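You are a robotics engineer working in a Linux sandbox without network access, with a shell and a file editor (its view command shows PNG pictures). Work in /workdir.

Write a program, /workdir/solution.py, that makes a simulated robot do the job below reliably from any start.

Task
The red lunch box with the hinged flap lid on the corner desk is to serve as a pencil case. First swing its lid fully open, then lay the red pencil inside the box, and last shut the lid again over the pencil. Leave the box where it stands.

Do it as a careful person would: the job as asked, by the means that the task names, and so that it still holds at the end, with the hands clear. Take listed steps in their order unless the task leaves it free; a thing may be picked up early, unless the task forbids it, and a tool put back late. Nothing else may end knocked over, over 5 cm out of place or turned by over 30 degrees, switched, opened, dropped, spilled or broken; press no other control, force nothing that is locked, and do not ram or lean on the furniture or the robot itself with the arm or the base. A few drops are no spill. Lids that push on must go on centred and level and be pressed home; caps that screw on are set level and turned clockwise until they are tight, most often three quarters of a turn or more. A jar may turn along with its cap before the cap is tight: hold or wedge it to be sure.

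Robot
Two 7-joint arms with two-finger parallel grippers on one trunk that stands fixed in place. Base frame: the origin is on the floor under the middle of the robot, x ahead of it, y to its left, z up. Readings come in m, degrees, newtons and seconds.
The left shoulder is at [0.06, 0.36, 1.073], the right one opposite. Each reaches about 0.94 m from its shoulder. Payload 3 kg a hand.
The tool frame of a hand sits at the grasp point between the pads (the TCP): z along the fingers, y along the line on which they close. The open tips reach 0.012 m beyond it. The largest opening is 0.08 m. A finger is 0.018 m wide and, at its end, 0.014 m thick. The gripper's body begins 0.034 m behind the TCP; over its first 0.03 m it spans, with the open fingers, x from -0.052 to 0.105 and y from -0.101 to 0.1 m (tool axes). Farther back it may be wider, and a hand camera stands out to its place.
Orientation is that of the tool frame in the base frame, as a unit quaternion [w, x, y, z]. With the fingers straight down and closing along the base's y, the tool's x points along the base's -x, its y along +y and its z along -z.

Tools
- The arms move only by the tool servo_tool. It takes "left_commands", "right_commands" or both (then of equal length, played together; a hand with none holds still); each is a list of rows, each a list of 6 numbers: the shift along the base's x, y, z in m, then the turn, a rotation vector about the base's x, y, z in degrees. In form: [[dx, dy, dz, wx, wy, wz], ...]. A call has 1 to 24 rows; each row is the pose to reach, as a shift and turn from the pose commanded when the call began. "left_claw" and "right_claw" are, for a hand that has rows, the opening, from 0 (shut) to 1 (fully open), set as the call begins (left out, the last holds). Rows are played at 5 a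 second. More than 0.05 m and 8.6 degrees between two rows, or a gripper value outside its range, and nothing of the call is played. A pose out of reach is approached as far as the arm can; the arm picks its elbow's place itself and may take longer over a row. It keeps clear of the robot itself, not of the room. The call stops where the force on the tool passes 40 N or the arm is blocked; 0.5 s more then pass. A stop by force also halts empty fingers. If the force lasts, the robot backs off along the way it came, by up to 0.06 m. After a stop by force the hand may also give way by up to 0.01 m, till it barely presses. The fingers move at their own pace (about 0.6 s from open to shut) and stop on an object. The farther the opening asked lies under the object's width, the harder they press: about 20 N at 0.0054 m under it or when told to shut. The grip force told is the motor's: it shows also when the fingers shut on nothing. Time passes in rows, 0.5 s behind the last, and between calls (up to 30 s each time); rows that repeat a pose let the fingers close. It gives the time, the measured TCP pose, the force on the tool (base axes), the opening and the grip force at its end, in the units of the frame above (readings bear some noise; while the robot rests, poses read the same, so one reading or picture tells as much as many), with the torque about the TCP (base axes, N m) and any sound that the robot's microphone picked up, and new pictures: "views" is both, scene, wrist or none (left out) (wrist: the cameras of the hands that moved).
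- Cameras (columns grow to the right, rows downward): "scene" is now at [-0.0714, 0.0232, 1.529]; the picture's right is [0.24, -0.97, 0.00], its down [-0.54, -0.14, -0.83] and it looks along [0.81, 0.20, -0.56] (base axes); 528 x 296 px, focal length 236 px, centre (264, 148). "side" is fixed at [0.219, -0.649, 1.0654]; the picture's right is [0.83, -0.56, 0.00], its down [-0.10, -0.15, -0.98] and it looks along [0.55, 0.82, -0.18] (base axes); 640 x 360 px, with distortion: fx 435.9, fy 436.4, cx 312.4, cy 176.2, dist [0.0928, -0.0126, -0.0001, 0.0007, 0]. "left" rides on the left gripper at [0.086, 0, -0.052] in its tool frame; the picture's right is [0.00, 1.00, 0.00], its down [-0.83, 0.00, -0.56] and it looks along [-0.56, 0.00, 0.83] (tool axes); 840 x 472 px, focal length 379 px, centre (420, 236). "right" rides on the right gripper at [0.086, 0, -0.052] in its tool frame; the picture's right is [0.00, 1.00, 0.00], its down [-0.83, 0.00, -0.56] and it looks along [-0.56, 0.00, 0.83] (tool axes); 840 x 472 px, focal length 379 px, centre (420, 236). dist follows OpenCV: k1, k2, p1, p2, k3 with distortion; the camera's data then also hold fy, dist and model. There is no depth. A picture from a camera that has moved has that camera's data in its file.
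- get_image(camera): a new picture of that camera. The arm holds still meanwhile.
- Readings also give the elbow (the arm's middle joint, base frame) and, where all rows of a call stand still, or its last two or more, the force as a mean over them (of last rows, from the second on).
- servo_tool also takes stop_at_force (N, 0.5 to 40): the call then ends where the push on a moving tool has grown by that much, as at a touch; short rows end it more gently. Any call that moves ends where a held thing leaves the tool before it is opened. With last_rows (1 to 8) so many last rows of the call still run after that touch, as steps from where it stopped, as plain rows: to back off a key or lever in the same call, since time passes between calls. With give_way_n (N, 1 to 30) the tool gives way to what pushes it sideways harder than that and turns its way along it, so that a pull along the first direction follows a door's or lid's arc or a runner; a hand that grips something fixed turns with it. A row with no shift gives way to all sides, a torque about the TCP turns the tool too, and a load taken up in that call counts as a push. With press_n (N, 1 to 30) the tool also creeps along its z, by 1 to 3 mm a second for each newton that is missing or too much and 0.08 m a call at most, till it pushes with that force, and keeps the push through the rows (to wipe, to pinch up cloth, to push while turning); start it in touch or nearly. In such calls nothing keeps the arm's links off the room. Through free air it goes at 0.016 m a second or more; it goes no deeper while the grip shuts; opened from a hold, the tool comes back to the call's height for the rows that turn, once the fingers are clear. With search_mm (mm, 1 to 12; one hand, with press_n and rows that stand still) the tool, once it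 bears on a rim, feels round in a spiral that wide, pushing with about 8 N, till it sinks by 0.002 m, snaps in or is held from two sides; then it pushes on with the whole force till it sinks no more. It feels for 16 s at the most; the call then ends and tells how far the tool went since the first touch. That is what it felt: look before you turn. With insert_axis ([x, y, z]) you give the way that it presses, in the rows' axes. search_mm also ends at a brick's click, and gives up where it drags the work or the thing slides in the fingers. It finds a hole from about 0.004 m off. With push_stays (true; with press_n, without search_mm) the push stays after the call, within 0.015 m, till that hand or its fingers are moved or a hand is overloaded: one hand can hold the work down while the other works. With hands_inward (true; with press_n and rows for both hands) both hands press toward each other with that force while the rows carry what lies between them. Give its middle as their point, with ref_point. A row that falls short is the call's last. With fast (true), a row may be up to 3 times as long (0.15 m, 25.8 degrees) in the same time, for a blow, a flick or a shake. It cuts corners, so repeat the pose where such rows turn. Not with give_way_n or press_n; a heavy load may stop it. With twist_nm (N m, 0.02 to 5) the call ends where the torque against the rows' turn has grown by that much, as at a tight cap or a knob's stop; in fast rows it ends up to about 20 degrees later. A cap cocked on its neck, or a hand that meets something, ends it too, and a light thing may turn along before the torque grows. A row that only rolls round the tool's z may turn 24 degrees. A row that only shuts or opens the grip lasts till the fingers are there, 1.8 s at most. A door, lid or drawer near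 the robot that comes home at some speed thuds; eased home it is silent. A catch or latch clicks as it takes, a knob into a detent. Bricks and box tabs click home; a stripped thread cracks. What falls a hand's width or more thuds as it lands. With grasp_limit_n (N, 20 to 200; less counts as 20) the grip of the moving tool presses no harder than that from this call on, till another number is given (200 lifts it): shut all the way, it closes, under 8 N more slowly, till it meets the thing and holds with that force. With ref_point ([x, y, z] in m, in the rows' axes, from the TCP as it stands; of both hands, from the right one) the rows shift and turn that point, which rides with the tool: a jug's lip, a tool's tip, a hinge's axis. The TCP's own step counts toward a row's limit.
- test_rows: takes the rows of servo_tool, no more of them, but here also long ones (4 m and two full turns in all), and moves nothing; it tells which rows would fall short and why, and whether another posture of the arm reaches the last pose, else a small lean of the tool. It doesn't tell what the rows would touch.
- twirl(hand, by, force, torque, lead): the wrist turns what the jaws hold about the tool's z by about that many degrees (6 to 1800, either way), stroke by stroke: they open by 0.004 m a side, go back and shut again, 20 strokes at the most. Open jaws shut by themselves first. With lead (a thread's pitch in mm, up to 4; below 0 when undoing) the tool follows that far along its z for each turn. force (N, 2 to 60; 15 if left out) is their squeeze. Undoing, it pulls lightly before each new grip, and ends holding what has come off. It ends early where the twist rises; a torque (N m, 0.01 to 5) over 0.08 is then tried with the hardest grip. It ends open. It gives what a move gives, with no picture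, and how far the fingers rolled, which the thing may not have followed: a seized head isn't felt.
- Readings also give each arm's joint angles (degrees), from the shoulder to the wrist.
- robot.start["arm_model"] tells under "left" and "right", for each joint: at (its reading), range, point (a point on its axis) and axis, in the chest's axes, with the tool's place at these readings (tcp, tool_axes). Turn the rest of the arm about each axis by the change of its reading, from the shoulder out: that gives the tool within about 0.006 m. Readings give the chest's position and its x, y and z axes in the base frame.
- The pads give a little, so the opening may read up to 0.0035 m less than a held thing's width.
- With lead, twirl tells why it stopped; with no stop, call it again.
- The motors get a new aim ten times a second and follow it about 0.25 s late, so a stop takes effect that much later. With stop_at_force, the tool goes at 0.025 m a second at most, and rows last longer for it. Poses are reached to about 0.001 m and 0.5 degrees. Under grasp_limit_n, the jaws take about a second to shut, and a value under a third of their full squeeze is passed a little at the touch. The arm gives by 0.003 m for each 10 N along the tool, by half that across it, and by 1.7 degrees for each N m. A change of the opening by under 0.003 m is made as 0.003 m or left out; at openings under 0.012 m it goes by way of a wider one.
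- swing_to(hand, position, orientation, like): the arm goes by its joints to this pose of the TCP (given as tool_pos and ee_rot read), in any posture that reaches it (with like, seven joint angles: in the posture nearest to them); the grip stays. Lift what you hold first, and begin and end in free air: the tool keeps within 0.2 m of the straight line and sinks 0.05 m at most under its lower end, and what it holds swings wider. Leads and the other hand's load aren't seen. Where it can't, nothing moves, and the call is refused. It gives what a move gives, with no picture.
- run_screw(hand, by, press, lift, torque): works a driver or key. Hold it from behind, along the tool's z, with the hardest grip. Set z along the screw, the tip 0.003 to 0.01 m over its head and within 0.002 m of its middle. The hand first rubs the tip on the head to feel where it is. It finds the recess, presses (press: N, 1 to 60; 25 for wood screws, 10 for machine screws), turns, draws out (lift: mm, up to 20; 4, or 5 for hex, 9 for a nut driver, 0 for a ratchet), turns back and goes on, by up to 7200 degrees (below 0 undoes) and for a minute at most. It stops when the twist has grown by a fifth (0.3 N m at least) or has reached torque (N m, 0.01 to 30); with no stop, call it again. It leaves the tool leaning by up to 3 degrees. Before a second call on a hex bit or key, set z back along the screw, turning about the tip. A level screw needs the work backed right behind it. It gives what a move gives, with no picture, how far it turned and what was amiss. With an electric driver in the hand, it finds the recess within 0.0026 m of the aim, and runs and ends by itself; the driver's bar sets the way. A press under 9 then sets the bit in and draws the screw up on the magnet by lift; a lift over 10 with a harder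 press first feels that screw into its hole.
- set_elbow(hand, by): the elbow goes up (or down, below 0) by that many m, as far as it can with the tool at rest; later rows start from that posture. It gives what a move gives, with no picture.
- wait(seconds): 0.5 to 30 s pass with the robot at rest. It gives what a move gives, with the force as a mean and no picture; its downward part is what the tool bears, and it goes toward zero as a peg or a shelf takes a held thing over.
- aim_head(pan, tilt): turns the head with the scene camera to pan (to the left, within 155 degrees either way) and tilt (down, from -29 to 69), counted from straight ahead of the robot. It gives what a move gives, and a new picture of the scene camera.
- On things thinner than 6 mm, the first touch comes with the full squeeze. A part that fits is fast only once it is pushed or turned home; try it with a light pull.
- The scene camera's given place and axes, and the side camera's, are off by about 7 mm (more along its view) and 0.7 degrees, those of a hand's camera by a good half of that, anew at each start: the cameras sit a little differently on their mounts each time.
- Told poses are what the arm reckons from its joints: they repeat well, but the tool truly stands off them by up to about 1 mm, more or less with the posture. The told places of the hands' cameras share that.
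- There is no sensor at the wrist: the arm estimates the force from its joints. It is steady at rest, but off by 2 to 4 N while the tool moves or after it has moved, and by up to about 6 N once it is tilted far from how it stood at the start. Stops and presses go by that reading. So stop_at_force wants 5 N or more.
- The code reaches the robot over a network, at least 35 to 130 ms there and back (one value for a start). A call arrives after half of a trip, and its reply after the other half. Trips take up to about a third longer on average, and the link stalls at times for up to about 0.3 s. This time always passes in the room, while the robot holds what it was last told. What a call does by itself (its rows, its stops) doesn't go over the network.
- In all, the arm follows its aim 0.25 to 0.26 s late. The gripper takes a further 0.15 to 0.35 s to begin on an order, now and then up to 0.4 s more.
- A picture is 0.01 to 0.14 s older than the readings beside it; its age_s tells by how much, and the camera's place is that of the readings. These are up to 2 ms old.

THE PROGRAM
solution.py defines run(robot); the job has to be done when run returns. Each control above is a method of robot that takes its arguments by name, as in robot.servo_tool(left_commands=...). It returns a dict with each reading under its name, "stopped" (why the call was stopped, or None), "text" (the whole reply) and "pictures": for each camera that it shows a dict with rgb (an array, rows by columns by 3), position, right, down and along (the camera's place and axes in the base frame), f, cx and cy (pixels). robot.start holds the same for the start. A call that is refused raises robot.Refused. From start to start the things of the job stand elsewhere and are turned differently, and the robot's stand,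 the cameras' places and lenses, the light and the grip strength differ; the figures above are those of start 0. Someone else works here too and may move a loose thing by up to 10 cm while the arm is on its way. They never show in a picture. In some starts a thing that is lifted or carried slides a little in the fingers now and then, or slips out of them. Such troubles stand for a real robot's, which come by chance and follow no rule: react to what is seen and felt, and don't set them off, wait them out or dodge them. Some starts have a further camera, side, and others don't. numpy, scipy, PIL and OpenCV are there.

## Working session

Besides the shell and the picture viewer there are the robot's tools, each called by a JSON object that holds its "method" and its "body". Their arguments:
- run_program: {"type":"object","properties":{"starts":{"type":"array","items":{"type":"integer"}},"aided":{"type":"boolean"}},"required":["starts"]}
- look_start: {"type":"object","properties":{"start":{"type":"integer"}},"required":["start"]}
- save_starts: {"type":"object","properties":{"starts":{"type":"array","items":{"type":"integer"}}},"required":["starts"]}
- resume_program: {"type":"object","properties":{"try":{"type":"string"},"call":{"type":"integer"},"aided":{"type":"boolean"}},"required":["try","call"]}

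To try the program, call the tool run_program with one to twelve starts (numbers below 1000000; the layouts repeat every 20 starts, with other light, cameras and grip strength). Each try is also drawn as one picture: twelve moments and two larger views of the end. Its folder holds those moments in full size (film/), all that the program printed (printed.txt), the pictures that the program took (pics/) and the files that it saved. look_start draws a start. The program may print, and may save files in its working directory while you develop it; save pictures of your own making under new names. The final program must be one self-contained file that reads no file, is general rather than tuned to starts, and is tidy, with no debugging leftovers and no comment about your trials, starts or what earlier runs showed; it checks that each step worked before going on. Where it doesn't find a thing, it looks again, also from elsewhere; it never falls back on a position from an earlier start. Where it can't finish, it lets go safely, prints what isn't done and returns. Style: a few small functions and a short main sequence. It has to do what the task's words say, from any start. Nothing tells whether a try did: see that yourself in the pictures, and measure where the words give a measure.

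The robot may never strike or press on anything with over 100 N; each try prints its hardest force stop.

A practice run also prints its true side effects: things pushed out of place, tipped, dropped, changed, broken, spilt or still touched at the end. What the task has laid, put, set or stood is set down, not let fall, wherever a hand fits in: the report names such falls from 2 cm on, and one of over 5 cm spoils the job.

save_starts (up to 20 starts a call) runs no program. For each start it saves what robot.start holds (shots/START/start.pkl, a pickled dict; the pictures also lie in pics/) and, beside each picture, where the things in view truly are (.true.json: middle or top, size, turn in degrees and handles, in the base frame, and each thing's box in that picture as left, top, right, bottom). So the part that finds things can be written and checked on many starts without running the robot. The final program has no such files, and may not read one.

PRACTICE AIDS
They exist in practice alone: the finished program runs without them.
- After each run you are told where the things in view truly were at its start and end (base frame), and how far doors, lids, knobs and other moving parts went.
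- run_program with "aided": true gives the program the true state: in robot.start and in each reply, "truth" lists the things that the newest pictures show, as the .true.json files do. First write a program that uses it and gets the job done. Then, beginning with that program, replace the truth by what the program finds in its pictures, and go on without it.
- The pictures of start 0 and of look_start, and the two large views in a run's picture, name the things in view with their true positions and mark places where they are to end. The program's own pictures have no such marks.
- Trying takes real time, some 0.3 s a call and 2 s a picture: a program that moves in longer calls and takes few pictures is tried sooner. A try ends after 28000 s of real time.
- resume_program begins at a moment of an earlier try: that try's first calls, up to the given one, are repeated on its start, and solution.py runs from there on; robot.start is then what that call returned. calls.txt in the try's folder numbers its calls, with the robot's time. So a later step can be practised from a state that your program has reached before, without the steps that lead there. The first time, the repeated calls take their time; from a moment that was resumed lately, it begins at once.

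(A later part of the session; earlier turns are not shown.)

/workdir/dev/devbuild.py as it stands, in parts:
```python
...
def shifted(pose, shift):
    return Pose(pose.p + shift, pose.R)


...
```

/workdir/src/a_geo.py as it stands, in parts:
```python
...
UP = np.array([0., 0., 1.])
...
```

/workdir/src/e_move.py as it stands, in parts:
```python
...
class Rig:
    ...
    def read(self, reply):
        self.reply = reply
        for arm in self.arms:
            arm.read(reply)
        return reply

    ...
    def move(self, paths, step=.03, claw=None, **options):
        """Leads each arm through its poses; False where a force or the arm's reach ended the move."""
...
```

```bash
cd /workdir; ls; ls src dev; wc -l src/*; cat src/e_move.py
```

```text
__pycache__
dev
pics
runs
shots
solution.py
src
start0
dev:
H.sh
L.sh
S.sh
__pycache__
build.sh
c1.py
cam.py
cs.py
devbuild.py
diag.py
e1.py
e10.py
e11.py
e12.py
e13.py
e14.py
e15.py
e16.py
e17.py
e18.py
e19.py
e2.py
e20.py
e21.py
e22.py
e23.py
e24.py
e25.py
e26.py
e27.py
e28.py
e29.py
e3.py
e30.py
e31.py
e32.py
e33.py
e34.py
e35.py
e36.py
e37.py
e38.py
e39.py
e4.py
e40.py
e41.py
e42.py
e43.py
e44.py
e45.py
e46.py
e47.py
e48.py
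e5.py
e50.py
e51.py
e52.py
e53.py
e6.py
e60.py
e61.py
e7.py
e8.py
e9.py
fit1.py
fit2.py
fit3.py
h1.py
h2.py
h3.py
h4.py
h5.py
hb.sh
kin.py
last.sh
lib0.py
load.py
logs.sh
m.jpg
mk.sh
model.py
mon.png
mont.py
off.py
old
p0.py
p1.py
p2.py
p3.py
p4.py
p5.py
p6.py
release.sh
release_2.py
release_3.py
res1.py
res2.py
scenes.png
shape.pkl
sides.jpg
summ.py
t.py
t1.py
t10.py
t11.py
t12.py
t13.py
t2.py
t3.py
t4.py
t5.py
t6.py
t7.py
t8.py
t9.py
tab.py
tab2.py
v1.py
v2.py

src:
a_geo.py
b_arm.py
c_routes.py
d_see.py
e_move.py
f_look.py
g_catch.py
h_job.py
z_dev.py
   88 src/a_geo.py
  127 src/b_arm.py
  182 src/c_routes.py
  157 src/d_see.py
  128 src/e_move.py
   74 src/f_look.py
   72 src/g_catch.py
  195 src/h_job.py
   32 src/z_dev.py
 1055 total


# ---------------------------------------------------------------- moving

class Rig:
    """The robot with its two arms, and what it has seen: the desk's corner, the box at first (home) and now."""

    def __init__(self, robot):
        self.robot = robot
        self.arms = Arm(robot.start, 'left'), Arm(robot.start, 'right')
        self.corner = self.home = self.box = self.views = None
        self.reply, self.setbacks, self.pulls, self.pencil_taken = robot.start, 0, 0, False

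    def other(self, arm):
        return self.arms[arm is self.arms[0]]

    def read(self, reply):
        self.reply = reply
        for arm in self.arms:
            arm.read(reply)
        return reply

    def look(self, camera):
        keep(self, camera, self.robot.get_image(camera=camera)); return self.kept  #DEV
        return self.robot.get_image(camera=camera)['pictures'][camera]

    def move(self, paths, step=.03, claw=None, **options):
        """Leads each arm through its poses; False where a force or the arm's reach ended the move."""
        rows = {arm: [arm.aim] for arm in paths}
        for goals in zip(*paths.values()):
            legs = [(rows[arm][-1], goal) for arm, goal in zip(paths, goals)]
            span = max(max(np.linalg.norm(b.p - a.p), np.linalg.norm(twist(a, b)) * .004) for a, b in legs)
            count = int(span / step) + 1
            for arm, (a, b) in zip(paths, legs):
                rows[arm] += [between(a, b, (i + 1) / count) for i in range(count)]
        for first in range(1, len(rows[arm]), 24):
            for arm in paths:
                part = rows[arm][first:first + 24]
                options[arm.side + '_commands'] = [[*(pose.p - arm.aim.p), *twist(arm.aim, pose)] for pose in part]
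                if claw is not None:
                    options[arm.side + '_claw'] = min(claw / .08, 1)
                arm.aim = part[-1]
            reply = self.read(self.robot.servo_tool(**options))
            if reply['stopped'] or 'out of reach' in reply['text']:
                log('   !!', reply['stopped'], [l for l in reply['text'].split('\n') if 'reach' in l])  #DEV
                for arm in self.arms if reply['stopped'] else paths:
                    arm.aim = arm.pose
                return False
        return True

    def lead(self, arm, poses, **options):
        if not self.move({arm: poses}, **options):
            raise Failed(f'the {arm.side} hand was stopped on its way')

    def settle(self, arm, width):
        """Sets the jaws in free air and counts later moves from where the hand has come to rest."""
        self.grip(arm, width)
        log('   off', np.round((arm.pose.p - arm.aim.p) * 1e3, 1), np.round(twist(arm.aim, arm.pose), 1))  #DEV
        arm.aim = arm.pose

    def grip(self, arm, width, **options):
        self.move({arm: [arm.aim] * 4}, claw=width, **options)

    def plan(self, arms, routes, box, other_joints=None, prefer=0, refused=()):
        """The best plan for one of the arms, the other standing where it is or in the given posture."""
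        plans = []
        for arm in arms:
            other = self.other(arm)
            balls = other.balls(np.array([other.joints if other_joints is None else other_joints]))[0]
            shunned = [plan.postures[0] for plan in refused if plan.arm is arm]
            plans.append(arm.plan(routes, box, self.corner, balls, prefer, shunned))
        return max(plans, key=lambda plan: plan.score)

    def swing(self, plan):
        """Goes by the joints to the first pose of a plan; False if the robot finds no way there."""
        arm, first = plan.arm, plan.route.poses[0]
        try:
            reply = self.read(self.robot.swing_to(
                hand=arm.side, position=first.p.tolist(), like=plan.postures[0].tolist(),
                orientation=np.roll(Rotation.from_matrix(first.R).as_quat(), 1).tolist()))
        except self.robot.Refused as refusal:
            log('   refused', str(refusal)[:400], arm.joints, np.round(plan.postures[0]), self.other(arm).joints)  #DEV
            return False
        arm.aim = arm.pose
        if reply['stopped']:
            raise Failed(f'the {arm.side} arm was stopped on its way')
        return True

    def can_follow(self, arm, route):
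        rows = [[*(pose.p - arm.aim.p), *twist(arm.aim, pose)] for pose in route.poses]
        text = self.robot.test_rows(**{arm.side + '_commands': rows})['text']
        if 'fall short' in text: log('   test', text[:200])  #DEV
        return 'fall short' not in text

    def set_out(self, arms, routes, prefer=0):
        """Brings one of the arms to the start of the best route that it can follow."""
        refused = []
        for _ in range(8):
            plan = self.plan(arms, routes, self.box, prefer=prefer, refused=refused)
            log('  plan', plan.arm.side, round(plan.room, 3), round(plan.route.cost, 4))  #DEV
            if plan.room < -.02:
                break
            if not self.swing(plan):
                refused.append(plan)
            elif self.can_follow(plan.arm, plan.route):
                return plan.arm, plan.route
            else:
                routes = [route for route in routes if route is not plan.route] or routes
        raise Failed('no hand finds a way there')


def park(rig, arm):
    spots = [np.array([x, np.sign(arm.points[0, 1]) * y, 1.02]) for x, y in ((.36, .3), (.33, .2))]
    if min(np.linalg.norm(arm.pose.p - spot) for spot in spots) > .01:
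        turns = [frame(-UP, turn(UP, yaw) @ [-1, 0, 0]) for yaw in (0, 90)]
        rig.set_out([arm], [Route([Pose(*pose)], [rig.box.angle]) for pose in product(spots, turns)])


def let_go(rig):
    """Sets down a pencil that is still held, and draws the hands back from the things on the desk."""
    for arm in rig.arms:
        if arm.pose.p[2] < 1 and arm.pose.p[0] > .4:
            holding = .004 < arm.width < .011
            if holding:
                rig.move({arm: [Pose(np.r_[arm.aim.p[:2], DESK + .014], arm.aim.R)]}, step=.01, stop_at_force=6)
            rig.grip(arm, .02 if holding else .08 * (arm.width > .004))
            back = shifted(arm.aim, -.04 * arm.aim.R[:, 2])
            rig.move({arm: [back, shifted(back, .05 * UP)]}, step=.01)
```

```bash
cd /workdir; cat src/c_routes.py src/g_catch.py
```

```text
# ---------------------------------------------------------------- routes of the hands

def hook_route(box, end, pitches, flip):
    """Jaws round the lip, rolled toward the given end so that the pad on that side comes just under it.

    The hand comes in leaning forward by the first pitch. Under load it tips back to the second, lest its tips rub on the base.
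    """
    R, tipped = (lean(box.front, pitch) @ lean(end, roll) @ frame(-UP, flip * box.front) for pitch, roll in zip(pitches, (11, 8)))
    p = box.hinge + .139 * box.front + .0059 * UP - .0033 * end - R @ [-.009 * flip, 0, -.005]
    poses = [Pose(p + .02 * box.front + .08 * UP, R), Pose(p + .015 * box.front, R), Pose(p, R), Pose(p + .006 * UP, tipped)]
    return Route(poses, (0, 0, 0, 0), snug=.02)


def brace_route(box, end, outward, spin, rearward):
    """A corner of the shut fingers' tip comes against the end of the box, just under the rim of its base."""
    camera = end * np.sin(np.radians(spin)) - box.front * np.cos(np.radians(spin))
    R = lean(-box.front, rearward) @ lean(end, outward) @ frame(-UP, camera)
    corner = min((R @ [x, y, .012] for x in (-.009, .009) for y in (-.014, .014)), key=(end + .1 * UP).dot)
    p = box.hinge + .104 * box.front + .104 * end - .004 * UP - corner
    poses = [Pose(p + .07 * end + .06 * UP, R), Pose(p + .02 * end, R), Pose(p, R)]
    return Route(poses, (0, 0, 0), abs(rearward) * 2e-4)


def brace_routes(box, end):
    slants = [(34, spin, rearward) for spin in (10, 30, 50) for rearward in (-10, 0, 7)] + [(42, 52, 0), (40, 32, 9)]
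    return [brace_route(box, end, *slant) for slant in slants]


def fork_pose(box, angle, bearing, dip, aside, depth, overlap, inside, flip):
    """Jaws astride the lid's front edge, and the opening that leaves a little play.

    The hand is turned off the lid's middle line by bearing, off its plane by dip, and shifted along the edge by aside.
    The tips reach at least depth under the lip and overlap over the top; the lower one stands at most inside in the hollow.
    """
    radial, side, normal = box.lid_axes(angle).T
    bearing, (cos, sin) = np.radians(bearing), turn(UP, dip)[:2, 0]
    away = radial * np.cos(bearing) + side * np.sin(bearing)
    along, across, sideways = -cos * away - sin * normal, cos * normal - sin * away, np.cross(normal, away)
    lip, rim, top = (back / np.cos(bearing) * away + up * normal for back, up in ((0, .002), (-.0065, 0), (-.013, .03)))
    tips = max(lip @ along + depth, top @ along + overlap)
    lower = min(lip @ across, rim @ across, (inside + tips * sin) / cos) - .001
    upper = max(top @ across, (LID_THICK + tips * sin) / cos) + .007
    p = box.hinge + .1465 * radial + aside * side + (tips - .012) * along + (lower + upper) / 2 * across
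    return Pose(p - .009 * np.sign(bearing) * sideways, frame(along, flip * sideways)), upper - lower


def fork_route(box, swing, shutting, low, high, dip, flip):
    """Carries the lid between the open jaws; low and high are the bearings when it is ajar and when it is open.

    The box is light, so the fingers slide along the lid only where that does not drag it. A lid that sinks onto the
    lower finger has to land on the pad, for its rim would hook behind it.
    """
    bearings = np.interp(swing, (14, 82), (low, high))
    dips = np.interp(swing, (0, 26, 38, LID_OPEN), (38, 22, 21, dip))
    asides = np.interp(swing, (60, 94), (0, high * .0017))
    depths = np.interp(swing, (3, 26), (.0105, .016)) if shutting else np.interp(swing, (26, 48, 71), (.0105, .018, .022))
    overlaps = np.interp(swing, (75, 100), (.007 if shutting else .014, .014))
    stages = zip(swing, bearings, dips, asides, depths, overlaps)
    poses, widths = zip(*(fork_pose(box, *stage, .016 if shutting else .028, flip) for stage in stages))
    cost = abs(low) * 4e-4 + abs(high) * 3e-4 + max(-dip, 0) * 4e-4
    ends = [[-size * poses[i].R[:, 2] for size in (.025, .07)] for i in (0, -1)]
    if swing[0] == LID_AJAR and not shutting:
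        ends[0] = [.02 * box.front, .02 * box.front + .07 * UP]
    return lid_route(swing, poses, widths, ends, cost)


def pinch_route(box, swing, pitch, flip):
    """Carries the lid by the two ends of its lip, the hand turning with it."""
    outward = np.array([1., 0, 0])
    R = lean(outward, pitch) @ frame(-UP, flip * outward)
    corner = np.array([.141, 0, -.004 + .006 * np.sin(np.radians(pitch))])
    p = corner - R @ [-.009 * flip, 0, .012]
    poses = [Pose(box.hinge + axes @ p, axes @ R) for axes in map(box.lid_axes, swing)]
    ends = [.008 * box.front, .008 * box.front + .07 * UP], [.025 * UP, .07 * UP]
    return lid_route(swing, poses, [.05] * len(swing), ends, abs(pitch - 5) * 1e-4 - .015)


def lid_route(swing, poses, widths, ends, cost):
    """A swing of the lid; ends holds the shifts that take the hand clear of it at the low and at the high end."""
    before, after = ([shifted(poses[i], shift) for shift in ends[i]] for i in (0, -1))
    return Route([*before[::-1], *poses, *after], np.pad(swing, 2, 'edge'), cost, widths=widths)


def lid_routes(box, shutting):
    now = LID_AJAR if box.angle < 10 else LID_OPEN if box.angle > 100 else box.angle
    swing = np.linspace(*((LID_AJAR, now) if shutting else (now, LID_OPEN)), 10)
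    forks = product((-12, 0, 12), (-35, -18, 0, 18, 35), (-30 if shutting else -48, -22 if shutting else -32, -12, 5), (1, -1))
    routes = [fork_route(box, swing, shutting, *shape) for shape in forks]
    routes += [pinch_route(box, swing, *shape) for shape in product((0, 5, 15, 30, 45), (1, -1))]
    order = slice(None, None, -1 if shutting else 1)
    return [route._replace(poses=route.poses[order], angles=route.angles[order], widths=route.widths[order]) for route in routes]


def tip_down(point, R):
    """The pose in which the lowest edge of the fingers' tips lies at a point."""
    return Pose(point - R @ [.009 * np.clip(-20 * R[2, 0], -1, 1), 0, .012], R)


def press_routes(box):
    """The shut fingers come down on the lid behind its lip."""
    spot = box.hinge + .112 * box.front + LID_THICK * UP
    routes = []
    for yaw, slant in product((90, 180, 270), (12, 20, 30)):
        R = lean(-unit(spot * [1, 1, 0]), slant) @ frame(-UP, turn(UP, yaw) @ unit(spot * [1, 1, 0]))
        poses = [tip_down(spot + height * UP, R) for height in (.07, .014, -.003)]
        routes.append(Route(poses, (LID_AJAR, LID_AJAR, 0), slant * 4e-4))
    return routes


def pencil_pose(middle, way, tilt, roll=0):
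    """The grip on a pencil that points along way; the hand leans along it by tilt."""
    return tip_down(middle - .0025 * UP, turn(way, roll) @ lean(way, tilt) @ frame(-UP, way))


def carry_route(box, pencil, goal, tilt, askew, roll, cost):
    """Takes the pencil to a goal, over the open lid only where that is in the way. Jaws set askew turn it as they shut."""
    off_middle = 8e-4 * tilt * (not askew)
    first = pencil_pose(pencil.middle + off_middle * pencil.way, turn(UP, askew) @ pencil.way, tilt)
    last = pencil_pose(goal.middle + off_middle * goal.way, goal.way, tilt, roll)
    above = shifted(first, -.08 * first.R[:, 2])
    line = np.linspace(above.p, last.p, 9) * [1, 1, 0] + .88 * UP
    height = .82 if box.distance(line, LID_OPEN).min() > .095 else .96
    over = [Pose(np.r_[pose.p[:2], height], pose.R) for pose in (above, last)]
    poses = [above, first, between(first, above, .5), above, between(above, over[0], .5)]
    poses += [between(*over, share) for share in np.linspace(0, 1, 7)] + [between(over[1], last, .5), last]
    cost += (abs(tilt) + abs(roll)) * 2e-4 + abs(askew) * 2e-4 + np.linalg.norm(twist(first, last)) * 2e-5
    return Route(poses, [LID_OPEN] * len(poses), cost, widths=[.07 if askew else .045])


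def carry_routes(box, pencil, goals, rolls):
    """goals: the pencil's middle and direction there, and what speaks against that place."""
    grips = [(tilt, 0) for tilt in (-32, -16, 0, 16)] + list(product((-14, 0, 14), (-50, 50)))
    return [carry_route(box, Pencil(pencil.middle, flip * pencil.way), Pencil(middle, sign * way), *grip, roll, cost)
            for (middle, way, cost), flip, sign, grip, roll in product(goals, (1, -1), (1, -1), grips, rolls)]


def places_in_box(box):
    floor = box.middle + .009 * UP
    return [(floor + ahead * box.front + aside * box.side, turn(UP, skew) @ box.side, abs(skew) * 1e-4 + abs(aside) * .2)
            for ahead, aside, skew in ((.028, 0, 0), (.028, .012, 0), (.028, -.012, 0), (.012, 0, 30), (.012, 0, -30))]


def places_on_desk(box, corner):
    """Near the desk's front edge and clear of the lid, from where either hand can take the pencil on."""
    spots = np.array([[corner[0] + .09, box.middle[1] + apart, DESK + .0045] for apart in np.arange(.2, .36, .01)])
    spot = spots[np.argmax(box.distance(spots + .14 * UP, LID_OPEN) > .14)]
    return [(spot, np.array(way), .04) for way in ([1., 0, 0], [0, 1., 0])]


def view_routes(box, target, distance, yaws, pitch=0):
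    """Poses that show the target to a hand's camera: obliquely from the robot's side turned by a yaw, from above with pitch."""
    toward, routes = unit(target * [1, 1, 0]), []
    for yaw, slant in product(yaws, (0, 12, 24)):
        camera = turn(UP, yaw) @ -toward
        R = lean(-toward, slant) @ lean(-camera, pitch) @ frame(-UP, camera)
        p = target - R @ (CAMERA + distance * unit([-.66, 0, .75]))
        routes.append(Route([Pose(p, R)], [box.angle], slant * (3e-4 + pitch * 3e-5) + yaws.index(yaw) * .005))
    return routes


def slide_routes(box, goal):
    """The tips of the spread fingers rest on the lid, or on the floor of the open box, and take the box along."""
    back, height, width, slope = (0, .071 + 7e-4 * box.angle, .08, box.angle) if box.angle < 10 else (.02, .002, .03, 0)
    spots = [place.middle - back * place.front + height * UP for place in (box, goal)]
    toward, routes = unit(box.middle * [1, 1, 0]), []
    for flip, yaw, slant in product((1, -1), (0, -30, 30), (15, 30)):
        R = lean(-box.front, slope) @ turn(UP, yaw) @ lean(-toward, slant) @ frame(-UP, flip * toward)
        first, last = tip_down(spots[0], R), tip_down(spots[1], turn(UP, box.offset(goal)[1]) @ R)
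        poses = [shifted(first, height * UP) for height in (.09, .014, 0)]
        poses += [shifted(last, height * UP) for height in (0, .014, .09)]
        routes.append(Route(poses, [box.angle] * 6, slant * 4e-4 + abs(yaw) * 1e-4, widths=[width]))
    return routes


def stands(home, box, shoulder):
    """The box in its own place, then ever farther from it: drawn toward the shoulder, shifted to the left, turned if shut."""
    toward = unit((shoulder - home.middle)[:2])
    changes = (0, 0, 0), (0, .025, 0), (.035, 0, 0), (.02, 0, 20), (.02, 0, -20), (.045, 0, 29), (.045, 0, -29)
    return [Box(*(home.pose[:2] + drawn * toward + [0, left]),
                home.pose[2] + turned if box.angle < 10 else box.pose[2], box.angle) for drawn, left, turned in changes]


# ---------------------------------------------------------------- the catch

def plan_opening(rig, box):
    """Which hand lifts the lip and how, and at which end of the box the other hand holds against it.

    A hand that is too stretched to tip back may pull twice without, before the box is moved for it.
    """
    choices, leans = [], [(2, -3), (8, 0)] + [(8, 8)] * (rig.pulls < 2)
    for arm, end, pitches, flip in product(rig.arms, (box.side, -box.side), leans, (1, -1)):
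        if end[0] < .6 and end[1] * np.sign(arm.points[0, 1]) < .75:
            hook = rig.plan([arm], [hook_route(box, end, pitches, flip)], box, prefer=.05)
            if hook.room > -.03:
                brace = rig.plan([rig.other(arm)], brace_routes(box, end), box, hook.postures[-1])
                choices.append((min(hook.room + .005, brace.room, .012) - .0007 * (pitches[1] + 3) + .001 * flip, end, hook))
    log('  opening', sorted((round(c[0] * 1e3), c[2].arm.side[0]) for c in choices)[::-1][:3])  #DEV
    return max(choices, key=lambda choice: choice[0], default=(-1, None, None))


def strain_catch(rig, box, end, lifter, holder, tipped, idle):
    """Clamps the box between the hands and draws base and lip apart, ever harder, till the lip's pull is gone."""
    seat, lowest, most, lifted = lifter.aim, holder.pose.p[2] - .014, 0, 0
    out = []  #DEV
    for k in range(12):
        hold, pull = holder.force - idle[holder], lifter.force - idle[lifter]
        before, lifted, most = lifted, lifter.pose.p[2] - seat.p[2], max(most, -pull[2])
        out.append(f'{hold @ end:.0f},{hold[2]:.0f}/{-pull[2]:.0f}/{lifted * 1e3:.0f}/{state(rig)[0][0]}')  #DEV
        if lifter.width < .052 or lifted > .005 and (lifted - before > .0037 or -pull[2] < .3 * most):
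            break
        clamp = (hold - pull) * [.5, .5, 0]
        wanted = min(9 * (k + 1), 28, clamp @ end + 37 - max(np.linalg.norm(arm.force) for arm in rig.arms))
        push = np.clip((wanted * (end - .15 * box.front) - clamp) * 5e-4, -.004, .004)
        sink = np.clip((.8 * wanted * min(k / 3, 1) - hold[2]) * 4e-4, -.002, min(.003, holder.pose.p[2] - lowest))
        rise = np.clip(.001 + .0009 * k - lifted, -.002, .003)
        drag = .0006 * (k > 3) * box.front
        tip = Rotation.from_rotvec(twist(lifter.pose, between(seat, tipped, min(k / 4, 1))) * [1, 1, 0], degrees=True)
        goals = {holder: [shifted(holder.aim, drag - push - sink * UP)],
                 lifter: [Pose(lifter.aim.p + drag + push + rise * UP, tip.as_matrix() @ lifter.aim.R)]}
        if not rig.move(goals, step=.0012) and k:
            break
    log('   ', *out, lifter.width, state(rig))  #DEV


def free_catch(rig):
    box = rig.box
    score, end, hook = plan_opening(rig, box)
    if score < -.025:
        raise Failed('the lip is out of reach')
    lifter, hook = rig.set_out([hook.arm], [hook.route], prefer=.05)
    check_box(rig, lifter)
    rig.lead(lifter, hook.poses[1:2], step=.02, claw=.08)
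    rig.settle(lifter, .08)
    rig.lead(lifter, hook.poses[2:3], step=.004)
    rig.grip(lifter, .05, grasp_limit_n=60)
    if lifter.width < .054:
        raise Failed('the lip is not between the fingers')
    holder, brace = rig.set_out([rig.other(lifter)], brace_routes(box, end))
    log('   seat', np.round((lifter.pose.p - hook.poses[2].p) * 1e3, 1), np.round(twist(hook.poses[2], lifter.pose), 1), lifter.width, state(rig))  #DEV
    rig.lead(holder, brace.poses[1:2], step=.02, claw=0)
    rig.settle(holder, 0)
    idle = {arm: arm.force for arm in rig.arms}
    rig.move({holder: brace.poses[2:]}, step=.004)
    strain_catch(rig, box, end, lifter, holder, hook.poses[3], idle)
    rig.pulls += 1
    rig.move({holder: [shifted(holder.pose, .015 * end)], lifter: [lifter.pose]}, step=.003)
    rig.move({holder: [shifted(holder.aim, .02 * end + .005 * UP), brace.poses[0]]})
    rest = shifted(hook.poses[2], .006 * UP)
    rig.move({lifter: [rest]}, step=.004)
    rig.grip(lifter, .08)
    rig.move({lifter: [shifted(rest, .02 * box.front), hook.poses[0]]}, step=.02)
    park(rig, holder)
```

```bash
cd /workdir; cat src/h_job.py; cat dev/release.sh dev/hb.sh dev/h5*
```

```text
# ---------------------------------------------------------------- the other steps

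def swing_lid(rig, shutting):
    """Carries the lid to its end. If the jaws then cannot open freely, it is taken back up, where it leans off the finger."""
    box = rig.box
    arm, route = rig.set_out(rig.arms, lid_routes(box, shutting))
    rig.settle(arm, .08)
    check_box(rig, arm)
    rig.lead(arm, route.poses[1:2], step=.015)
    rig.settle(arm, .08)
    rig.lead(arm, route.poses[2:3], step=.005)
    rig.grip(arm, route.widths[0], grasp_limit_n=20)
    rig.box = Box(*box.pose, LID_OPEN)
    out = [(arm.width, state(rig))]  #DEV
    stages = list(zip(route.poses[2:-2], route.widths))
    for pose, width in stages[1:]:
        rig.lead(arm, [pose], step=.008, claw=width)
        out.append(stage(rig, arm, box))  #DEV
    idle = arm.force
    rig.grip(arm, .08)
    log('  release', idle, arm.force, arm.width)  #DEV
    if shutting and arm.force[2] - idle[2] > 5.5:
        for pose, width in stages[-1:] * 2 + stages[::-1]:
            rig.lead(arm, [pose], step=.008, claw=width)
            log('   back', stage(rig, arm, box))  #DEV
        raise Failed('the lid has caught on a finger')
    rig.lead(arm, route.poses[-2:], step=.01)
    log('  swing', *out, state(rig))  #DEV
    rig.box = Box(*box.pose, route.angles[-1])
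    park(rig, arm)
    rig.box = Box(*box.pose, LID_OPEN)


def press_lid(rig):
    arm, route = rig.set_out(rig.arms, press_routes(rig.box))
    rig.grip(arm, 0)
    rig.lead(arm, route.poses[1:2], step=.02)
    idle = arm.force[2]
    for depth in np.arange(0, .02, .003):
        moved = rig.move({arm: [shifted(route.poses[2], -depth * UP)]}, step=.001)
        log('  press', depth, arm.force, arm.pose.p[2], state(rig))  #DEV
        if not moved or 'click' in rig.reply['text'] or arm.force[2] - idle > 27:
            break
    rig.lead(arm, route.poses[1::-1], step=.02)


def slide_box(rig, goal):
    arm, route = rig.set_out(rig.arms, slide_routes(rig.box, goal))
    rig.grip(arm, route.widths[0])
    rig.lead(arm, route.poses[1:2], step=.02)
    for _ in range(3):
        if rig.move({arm: route.poses[2:3]}, step=.0008) and rig.move({arm: route.poses[3:4]}, step=.003):
            break
    log('  slide', np.round(goal.pose * [1e3, 1e3, 1]), arm.force, arm.pose.p[2], state(rig))  #DEV
    rig.lead(arm, [shifted(arm.aim, .09 * UP)], step=.015)
    rig.box = goal


def pinch_up(rig, arm, grasp):
    """Feels for what the pencil lies on and shuts the jaws just clear of it, lest they gather up paper."""
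    rig.lead(arm, [shifted(grasp, .008 * UP)], step=.02)
    rig.move({arm: [shifted(grasp, -.0035 * UP)] * 3}, step=.0015)
    ground = arm.pose.p[2] - grasp.p[2]
    log('  ground', round(ground * 1e3, 1), arm.force)  #DEV
    if ground > .003:
        raise Failed('a finger has come down on something')
    rig.lead(arm, [shifted(grasp, (ground + .0015) * UP)] * 3)
    log('  clear', round((arm.pose.p[2] - grasp.p[2]) * 1e3, 1), arm.force)  #DEV
    rig.grip(arm, 0, grasp_limit_n=20)
    rig.pencil_taken = True


def carry_pencil(rig):
    """Lays the pencil in the box or, where no hand can, at a place from which the other one can."""
    box, pencil = rig.box, find_pencil(rig)
    routes = carry_routes(box, pencil, places_in_box(box), (-12, 0, 12))
    routes += carry_routes(box, pencil, places_on_desk(box, rig.corner), (0,))
    arm, route = rig.set_out(rig.arms, routes)
    rig.settle(arm, route.widths[0])
    seen = spot_pencil(rig.look(arm.side), pencil.middle)
    log('  pencil', np.round(pencil.middle, 3), seen and np.round((seen.middle - pencil.middle) * 1e3), pen(rig))  #DEV
    if not seen or np.linalg.norm(seen.middle - pencil.middle) > .02 or abs(seen.way @ pencil.way) < .98:
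        raise Failed('the pencil has been moved')
    pinch_up(rig, arm, shifted(route.poses[1], seen.middle - pencil.middle))
    for poses, step in ((route.poses[2:-1], .02), ([shifted(route.poses[-1], .01 * UP)], .015), (route.poses[-1:], .003)):
        log('  hold', arm.width, arm.force, pen(rig))  #DEV
        if not .004 < arm.width < .011:
            raise Failed('the pencil is not between the fingers')
        rig.lead(arm, poses, step=step)
    log('  down', arm.width, arm.force, pen(rig), state(rig))  #DEV
    rig.grip(arm, .016)
    rig.lead(arm, route.poses[-2:-4:-1], step=.015)


# ---------------------------------------------------------------- the job

def lid_is_shut(rig):
    return rig.box.angle < rig.home.angle + LID_AJAR / 2


def lid_is_open(rig):
    return rig.box.angle > LID_OPEN - 3


def pencil_is_in(rig):
    return rig.pencil_taken and any(pencil_on_floor(view, rig.box) for view in rig.views)


def box_is_home(rig):
    distance, turned = rig.box.offset(rig.home)
    return distance < .012 and abs(turned) < 6


def room_left(rig, box):
    """The least room that the hands would have, with the box there, in the steps at the lid that are still to come."""
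    room = rig.plan(rig.arms, lid_routes(Box(*box.pose, LID_OPEN), shutting=True), box).room
    if room > -.03 and box.angle < 10:
        room = min(room, rig.plan(rig.arms, lid_routes(box, shutting=False), box).room)
    if room > -.03 and lid_is_shut(rig):
        room = min(room, plan_opening(rig, box)[0] + .003)
    return room


def make_room(rig):
    """Slides the box, by as little as will do, where the hands lack room or it has drifted far; True if it did."""
    box, low = rig.box, rig.box.angle < 10
    best, most = box, -1 if low and box.offset(rig.home)[0] > .052 else room_left(rig, box)
    log('  here', round(most, 3))  #DEV
    if most < (min(.008 * rig.setbacks - .006, .008) if low else -.012):
        for stand in stands(rig.home, box, rig.arms[1].points[0]):
            worth = room_left(rig, stand) - .002 - 1e-4 * abs(box.offset(stand)[1])
            best, most = max((best, most), (stand, worth), key=lambda choice: choice[1])
            if most > .006:
                break
    if best is not box:
        log('  room', round(most, 3), np.round(rig.home.offset(best), 3))  #DEV
        slide_box(rig, best)
    return best is not box


def open_lid(rig):
    if rig.box.angle < 10 and make_room(rig):
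        return
    if lid_is_shut(rig):
        free_catch(rig)
    else:
        swing_lid(rig, shutting=False)


def shut_lid(rig):
    if lid_is_open(rig) and make_room(rig):
        return
    if rig.box.angle < 10:
        press_lid(rig)
    else:
        swing_lid(rig, shutting=True)


def put_box_back(rig):
    slide_box(rig, rig.home)


def insist(rig, step, done, tries):
    """Takes a step and looks at the box, till the look shows that it has worked."""
    for _ in range(tries):
        if done(rig):
            return
        try:
            step(rig)
        except Failed as reason:
            log('FAILED', reason)  #DEV
            print(f'Once more: {reason}.')
            rig.setbacks += 1
            let_go(rig)
        survey(rig)
    if not done(rig):
        raise Failed(f'{tries} attempts have failed')


def run(robot):
    rig = Rig(robot)
    steps = [('opening the lid', open_lid, lid_is_open, 16),
             ('laying the pencil in the box', carry_pencil, pencil_is_in, 6),
             ('shutting the lid', shut_lid, lid_is_shut, 9),
             ('leaving the box in its place', put_box_back, box_is_home, 4)]
    try:
        find_box(rig)
        while steps:
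            insist(rig, *steps[0][1:])
            del steps[0]
    except Failed as reason:
        let_go(rig)
        print(f'Not done: {", ".join(step[0] for step in steps)} ({reason}).')
#!/bin/bash
cd /workdir; cat src/[a-y]_*.py | grep -v '#DEV$' | sed 's/Refused as refusal:/Refused:/' > solution.py; python3 -m py_compile solution.py; python3 -m pyflakes solution.py 2>/dev/null; grep -n 'log(\|truth\|state(' solution.py; wc -l solution.py
#!/bin/bash
# usage: hb.sh harness 'python lines'
cd /workdir; cat src/[a-z]_*.py dev/$1.py > solution.py; echo "$2" >> solution.py; python3 -m py_compile solution.py 2>&1 | cut -c1-200 | head -8

def tb(rig):
    rig.read(rig.robot.wait(seconds=.5))
    if not true_box(rig):
        for a in rig.arms: park(rig, a)
        rig.read(rig.robot.aim_head(pan=-5, tilt=45))
    if not true_box(rig):
        rig.set_out([rig.arms[1]], view_routes(rig.box, rig.box.middle, .3, (0,))); rig.look('right')
    rig.box = true_box(rig); return rig.box
def slides(rig):
    for d in ([-.02, 0, -25], [.01, .01, 25], [0, -.02, -25], [0, 0, 25], [.02, .01, 0]):
        a = tb(rig); goal = Box(*(a.pose + d), a.angle)
        try: slide_box(rig, goal)
        except Failed as e: log('RESULT failed', e)
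        b = tb(rig); log('RESULT', round(a.angle, 1), d, np.round((b.pose - goal.pose) * [1e3, 1e3, 1]), b.angle)
def run(robot):
    rig = Rig(robot); find_box(rig)
    slides(rig)
```

```bash
cd /workdir; diff dev/old/src_rel3/h_job.py src/h_job.py; diff dev/old/src_rel3/c_routes.py src/c_routes.py; grep -h 'RESULT\|  slide\|!!' runs/121_*/log.txt | cut -c1-220
```

```text
54c54
<         if rig.move({arm: route.poses[2:4]}, step=.003):
---
>         if rig.move({arm: route.poses[2:3]}, step=.0008) and rig.move({arm: route.poses[3:4]}, step=.003):
133c133,134
<             best, most = max((best, most), (stand, room_left(rig, stand) - .003), key=lambda choice: choice[1])
---
>             worth = room_left(rig, stand) - .002 - 1e-4 * abs(box.offset(stand)[1])
>             best, most = max((best, most), (stand, worth), key=lambda choice: choice[1])
5,10c5,13
< def hook_route(box, end, pitch, flip, roll=11):
<     """Jaws round the lip, rolled toward the given end so that the pad on that side comes just under it."""
<     R = lean(box.front, pitch) @ lean(end, roll) @ frame(-UP, flip * box.front)
<     p = box.hinge + .1402 * box.front + .031 * np.sin(np.radians(roll)) * UP - .0033 * end - R @ [-.009 * flip, 0, -.005]
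<     poses = [Pose(p + .02 * box.front + .08 * UP, R), Pose(p + .015 * box.front, R), Pose(p, R)]
<     return Route(poses, (0, 0, 0), abs(pitch - 3) * 6e-4, snug=.02)
---
> def hook_route(box, end, pitches, flip):
>     """Jaws round the lip, rolled toward the given end so that the pad on that side comes just under it.
> 
>     The hand comes in leaning forward by the first pitch. Under load it tips back to the second, lest its tips rub on the base.
>     """
>     R, tipped = (lean(box.front, pitch) @ lean(end, roll) @ frame(-UP, flip * box.front) for pitch, roll in zip(pitches, (11, 8)))
>     p = box.hinge + .139 * box.front + .0059 * UP - .0033 * end - R @ [-.009 * flip, 0, -.005]
>     poses = [Pose(p + .02 * box.front + .08 * UP, R), Pose(p + .015 * box.front, R), Pose(p, R), Pose(p + .006 * UP, tipped)]
>     return Route(poses, (0, 0, 0, 0), snug=.02)
18c21
<     p = box.hinge + .108 * box.front + .104 * end - .005 * UP - corner
---
>     p = box.hinge + .104 * box.front + .104 * end - .004 * UP - corner
162c165
<     back, height, width = (0, .0725, .08) if box.angle < 10 else (.02, .002, .03)
---
>     back, height, width, slope = (0, .071 + 7e-4 * box.angle, .08, box.angle) if box.angle < 10 else (.02, .002, .03, 0)
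166c169
<         R = turn(UP, yaw) @ lean(-toward, slant) @ frame(-UP, flip * toward)
---
>         R = lean(-box.front, slope) @ turn(UP, yaw) @ lean(-toward, slant) @ frame(-UP, flip * toward)
   !! stopped in row 18 (right hand): the force on the tool passed its limit at 40 N (the readings are from after the stop); the commanded pose is now the measured one []
  slide [ 733. -148. -112.] [1.5 0.8 7.1] 0.8184 ((-0.0, [0.769, -0.088, 0.775]), (-20.0, 0))
RESULT -0.0 [-0.02, 0, -25] [12. -7.  2.] -0.0
   !! stopped in row 3 (right hand): the force on the tool passed its limit at 40 N (the readings are from after the stop); the commanded pose is now the measured one []
   !! stopped in row 3 (right hand): the force on the tool passed its limit at 40 N (the readings are from after the stop); the commanded pose is now the measured one []
   !! stopped in row 5 (right hand): the force on the tool passed its limit at 40 N (the readings are from after the stop); the commanded pose is now the measured one []
  slide [ 755. -145.  -85.] [1.1 1.4 1.8] 0.8186 ((-0.0, [0.781, -0.089, 0.775]), (-20.0, 0))
RESULT -0.0 [0.01, 0.01, 25] [  2. -11. -25.] -0.0
   !! stopped in row 18 (right hand): the force on the tool passed its limit at 40 N (the readings are from after the stop); the commanded pose is now the measured one []
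   !! stopped in row 5 (right hand): the force on the tool passed its limit at 40 N (the readings are from after the stop); the commanded pose is now the measured one []
   !! stopped in row 5 (right hand): the force on the tool passed its limit at 40 N (the readings are from after the stop); the commanded pose is now the measured one []
  slide [ 757. -176. -135.] [ 0.3 -0.5  1.1] 0.8185 ((-0.0, [0.792, -0.092, 0.775]), (-19.0, ''))
RESULT -0.0 [0, -0.02, -25] [11. 17. 25.] -0.0
   !! stopped in row 18 (right hand): the force on the tool passed its limit at 40 N (the readings are from after the stop); the commanded pose is now the measured one []
  slide [ 768. -159.  -84.] [0.3 0.8 8.9] 0.8182 ((-0.0, [0.775, -0.085, 0.775]), (5.0, 0))
RESULT -0.0 [0, 0, 25] [14.  3.  0.] -0.0
   !! stopped in row 18 (right hand): the force on the tool passed its limit at 40 N (the readings are from after the stop); the commanded pose is now the measured one []
   !! stopped in row 3 (right hand): the force on the tool passed its limit at 40 N (the readings are from after the stop); the commanded pose is now the measured one []
   !! stopped in row 5 (right hand): the force on the tool passed its limit at 40 N (the readings are from after the stop); the commanded pose is now the measured one []
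  slide [ 802. -146.  -84.] [0.9 0.2 0.9] 0.8184 ((-0.0, [0.782, -0.086, 0.775]), (6.0, 0))
RESULT -0.0 [0.02, 0.01, 0] [-13. -11.   0.] -0.0
  slide [746. -50.   6.] [ 2.8 -0.2  6. ] 0.8181 ((-0.0, [0.677, -0.063, 0.775]), (100.0, 0))
RESULT -0.0 [-0.02, 0, -25] [-0. -1.  4.] -0.0
  slide [756. -41.  35.] [-0.2  0.   6. ] 0.8182 ((-0.0, [0.691, -0.078, 0.775]), (118.0, 0))
RESULT -0.0 [0.01, 0.01, 25] [-2. -4. -7.] -0.0
  slide [754. -65.   3.] [0.7 1.3 7.1] 0.8182 ((-0.0, [0.685, -0.07, 0.775]), (95.0, 0))
RESULT -0.0 [0, -0.02, -25] [2. 1. 2.] -0.0
  slide [756. -64.  30.] [-0.7  0.9  7. ] 0.8182 ((-0.0, [0.697, -0.098, 0.775]), (117.0, ''))
RESULT -0.0 [0, 0, 25] [ 5. -2. -3.] -0.0
   !! stopped in row 17 (left hand): the force on the tool passed its limit at 40 N (the readings are from after the stop); the commanded pose is now the measured one []
  slide [780. -56.  27.] [-1.8 -2.   5. ] 0.8179 ((-0.0, [0.722, -0.094, 0.775]), (116.0, 0))
RESULT -0.0 [0.02, 0.01, 0] [ 5. -6. -0.] -0.0
```

```bash
cd /workdir; python3 - <<'E'
import re
s=open('src/h_job.py').read()
s=s.replace("""    for _ in range(3):
        if rig.move({arm: route.poses[2:3]}, step=.0008) and rig.move({arm: route.poses[3:4]}, step=.003):
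            break
""","""    for ease in (0, .0005, .001):
        if rig.move({arm: [shifted(pose, ease * UP) for pose in route.poses[2:4]]}, step=.003):
            break
""")
open('src/h_job.py','w').write(s)
s=open('src/c_routes.py').read()
s=s.replace("(0, .071 + 7e-4 * box.angle, .08, box.angle)","(0, .0717 + 5e-4 * box.angle, .08, box.angle)")
open('src/c_routes.py','w').write(s)
E
grep -n 'LID_AJAR *=\|LID_AJAR,' src/a_geo.py; bash dev/hb.sh h5 ''; grep -h 'RESULT\|  slide\|!!' runs/119_*/log.txt | cut -c1-150
```

```text
15:LID_THICK, LID_AJAR, LID_OPEN = .03, 2.6, 105
  slide [ 733. -148. -112.] [2.5 0.3 5. ] 0.8184 ((-0.0, [0.748, -0.079, 0.775]), (-13.0, 0))
RESULT -0.0 [-0.02, 0, -25] [-0. -1.  9.] -0.0
  slide [ 742. -139.  -78.] [-0.2 -0.9  5.1] 0.8183 ((-0.0, [0.734, -0.069, 0.775]), (10.0, 0))
RESULT -0.0 [0.01, 0.01, 25] [ 4.  0. -2.] -0.0
  slide [ 747. -159. -105.] [-0.8  0.9  4.6] 0.8181 ((-0.0, [0.741, -0.081, 0.775]), (0.0, 0))
RESULT -0.0 [0, -0.02, -25] [-6.  6. 15.] -0.0
  slide [ 741. -153.  -65.] [-0.4  0.5  4.2] 0.8182 ((-0.0, [0.721, -0.084, 0.775]), (21.0, 0))
RESULT -0.0 [0, 0, 25] [ 6.  2. -4.] -0.0
   !! stopped in row 7 (left hand): the force on the tool passed its limit at 40 N (the readings are from after the stop); the commanded pose is now t
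  slide [ 723. -147.  -96.] [ 3.1 -0.2  8.8] 0.8211 ((2.0, [0.732, -0.076, 0.775]), (-4.0, 0))
RESULT 2.6 [-0.02, 0, -25] [ 2. -1.  1.] 2.6
  slide [ 735. -138.  -70.] [-2.8 -0.3 10.7] 0.821 ((2.1, [0.713, -0.072, 0.775]), (18.0, 0))
RESULT 2.6 [0.01, 0.01, 25] [-0. -2. -2.] 2.6
  slide [ 735. -160.  -97.] [1.1 0.7 8.4] 0.8211 ((2.1, [0.743, -0.087, 0.775]), (-6.0, 0))
RESULT 2.6 [0, -0.02, -25] [0. 2. 1.] 2.6
  slide [ 735. -158.  -71.] [-0.8 -0.1  9.2] 0.8209 ((2.1, [0.715, -0.089, 0.775]), (16.0, 0))
RESULT 2.6 [0, 0, 25] [-1. -1. -3.] 2.6
   !! stopped in row 7 (left hand): the force on the tool passed its limit at 40 N (the readings are from after the stop); the commanded pose is now t
  slide [746. -50.   6.] [0.1 1.8 6.1] 0.8181 ((-0.0, [0.699, -0.086, 0.775]), (115.0, 0))
RESULT -0.0 [-0.02, 0, -25] [17. -6. 19.] -0.0
   !! stopped in row 6 (left hand): the force on the tool passed its limit at 40 N (the readings are from after the stop); the commanded pose is now t
   !! stopped in row 2 (left hand): the force on the tool passed its limit at 40 N (the readings are from after the stop); the commanded pose is now t
   !! stopped in row 3 (left hand): the force on the tool passed its limit at 40 N (the readings are from after the stop); the commanded pose is now t
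  slide [773. -46.  50.] [0.3 0.3 3.1] 0.8185 ((-0.0, [0.709, -0.096, 0.775]), (115.0, 0))
RESULT -0.0 [0.01, 0.01, 25] [ -0. -19. -25.] -0.0
  slide [773. -86.   0.] [0.7 2.1 6.1] 0.819 ((-0.0, [0.705, -0.096, 0.775]), (97.0, 0))
RESULT -0.0 [0, -0.02, -25] [ 2. -1.  7.] -0.0
  slide [775. -87.  33.] [-0.2  1.1  2.7] 0.8191 ((-0.0, [0.709, -0.112, 0.775]), (111.0, 0))
RESULT -0.0 [0, 0, 25] [  0.  -0. -12.] -0.0
  slide [724. -68.  59.] [2.7 0.  3.9] 0.819 ((-0.0, [0.684, -0.122, 0.775]), (143.0, ''))
   !! stopped in row 6 (left hand): the force on the tool passed its limit at 40 N (the readings are from after the stop); the commanded pose is now t
  slide [724. -68.  59.] [0.8 0.1 4.8] 0.8187 ((-0.0, [0.684, -0.125, 0.775]), (145.0, ''))
  slide [702. -71.  31.] [1.8 0.6 8.4] 0.8209 ((2.3, [0.643, -0.109, 0.774]), (122.0, ''))
RESULT 2.6 [-0.02, 0, -25] [ 1. -0.  1.] 2.6
  slide [713. -61.  57.] [-0.2 -0.2  7.6] 0.821 ((2.2, [0.675, -0.123, 0.775]), (146.0, ''))
RESULT 2.6 [0.01, 0.01, 25] [ 1. -3. -1.] 2.6
  slide [714. -84.  31.] [0.1 1.7 7.2] 0.8212 ((2.3, [0.654, -0.121, 0.774]), (122.0, ''))
RESULT 2.6 [0, -0.02, -25] [0. 0. 0.] 2.6
  slide [714. -84.  57.] [0.8 0.  7.1] 0.8213 ((2.2, [0.675, -0.143, 0.775]), (146.0, ''))
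RESULT 2.6 [0, 0, 25] [ 0. -1. -1.] 2.6
   !! stopped in row 7 (right hand): the force on the tool passed its limit at 40 N (the readings are from after the stop); the commanded pose is now 
  slide [ 786. -137.  122.] [ 2.5 -1.6  6.2] 0.8194 ((-0.0, [0.828, -0.196, 0.775]), (-148.0, 0))
RESULT -0.0 [-0.02, 0, -25] [ 3.  2. -0.] -0.0
   !! stopped in row 2 (right hand): the force on the tool passed its limit at 40 N (the readings are from after the stop); the commanded pose is now 
  slide [ 800. -126.  147.] [ 1.9 -0.3  4.6] 0.8189 ((-0.0, [0.873, -0.157, 0.775]), (-118.0, 0))
RESULT -0.0 [0.01, 0.01, 25] [11.  1.  5.] -0.0
  slide [ 810. -145.  127.] [-0.3  1.5  6.6] 0.8192 ((-0.0, [0.855, -0.202, 0.775]), (-142.0, 0))
RESULT -0.0 [0, -0.02, -25] [ 1. -2.  1.] -0.0
  slide [ 811. -146.  153.] [-0.3  0.2  5.8] 0.8191 ((-0.0, [0.877, -0.179, 0.775]), (-117.0, 0))
RESULT -0.0 [0, 0, 25] [ 3. -0. -0.] -0.0
  slide [ 773. -147.  147.] [3.  0.  6.8] 0.8189 ((-0.0, [0.835, -0.187, 0.775]), (-122.0, 0))
  slide [ 748. -141.  127.] [ 3.5 -0.5  9. ] 0.8213 ((2.1, [0.796, -0.187, 0.775]), (-134.0, ''))
RESULT 2.6 [-0.02, 0, -25] [-3.  3.  9.] 2.6
  slide [ 755. -128.  161.] [-0.4 -1.6  7.6] 0.8214 ((2.1, [0.823, -0.153, 0.775]), (-110.0, ''))
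RESULT 2.6 [0.01, 0.01, 25] [ 1. -1. -1.] 2.6
  slide [ 756. -148.  135.] [ 1.3  1.8 10.3] 0.8211 ((2.1, [0.809, -0.177, 0.775]), (-120.0, ''))
RESULT 2.6 [0, -0.02, -25] [-8.  7. 14.] 2.6
  slide [ 748. -141.  174.] [ 1.6 -1.1  6.8] 0.8211 ((2.0, [0.817, -0.159, 0.775]), (-106.0, ''))
RESULT 2.6 [0, 0, 25] [  2.   3. -10.] 2.6
  slide [818. -20.  66.] [ 1.6 -2.3  3.3] 0.8197 ((-0.0, [0.807, -0.089, 0.775]), (166.0, 0))
RESULT -0.0 [-0.02, 0, -25] [ 7. -0. 10.] -0.0
  slide [834. -10. 101.] [ 0.9 -1.8  6.3] 0.8205 ((-0.0, [0.846, -0.08, 0.775]), (-171.0, 0))
RESULT -0.0 [0.01, 0.01, 25] [ 0.  0. -2.] -0.0
  slide [834. -30.  74.] [ 2.8 -0.3  3.5] 0.8198 ((-0.0, [0.833, -0.097, 0.775]), (176.0, ''))
RESULT -0.0 [0, -0.02, -25] [ 4.  4. 12.] -0.0
  slide [838. -26. 111.] [-0.6  1.3  6.7] 0.8204 ((-0.0, [0.842, -0.096, 0.775]), (-172.0, 0))
RESULT -0.0 [0, 0, 25] [ -7.   1. -13.] -0.0
  slide [805. -35.  91.] [ 1.6 -0.3  1.2] 0.8193 ((-0.0, [0.808, -0.106, 0.775]), (-178.0, 0))
   !! None ['left hand out of reach, approached as far as the arm can: row 1 (row 1: the arm is stretched; short by 0.0 m and 3.0 degrees)']
  slide [784. -40.  67.] [0.8 0.5 6.1] 0.8212 ((2.5, [0.761, -0.107, 0.775]), (165.0, ''))
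RESULT 2.6 [-0.02, 0, -25] [-4.  1.  8.] 2.6
  slide [790. -29.  99.] [ 1.1 -0.6  8.1] 0.8212 ((2.2, [0.801, -0.099, 0.775]), (-174.0, ''))
RESULT 2.6 [0.01, 0.01, 25] [ 2.  0. -3.] 2.6
   !! stopped in row 6 (right hand): the force on the tool passed its limit at 40 N (the readings are from after the stop); the commanded pose is now 
  slide [792. -48.  71.] [0.8 1.8 7.8] 0.8213 ((2.4, [0.774, -0.115, 0.775]), (167.0, 0))
RESULT 2.6 [0, -0.02, -25] [-3.  3.  6.] 2.6
  slide [789. -46. 102.] [-1.7 -1.7  6.3] 0.8213 ((2.3, [0.804, -0.115, 0.775]), (-169.0, 0))
RESULT 2.6 [0, 0, 25] [ 1.  0. -1.] 2.6
```

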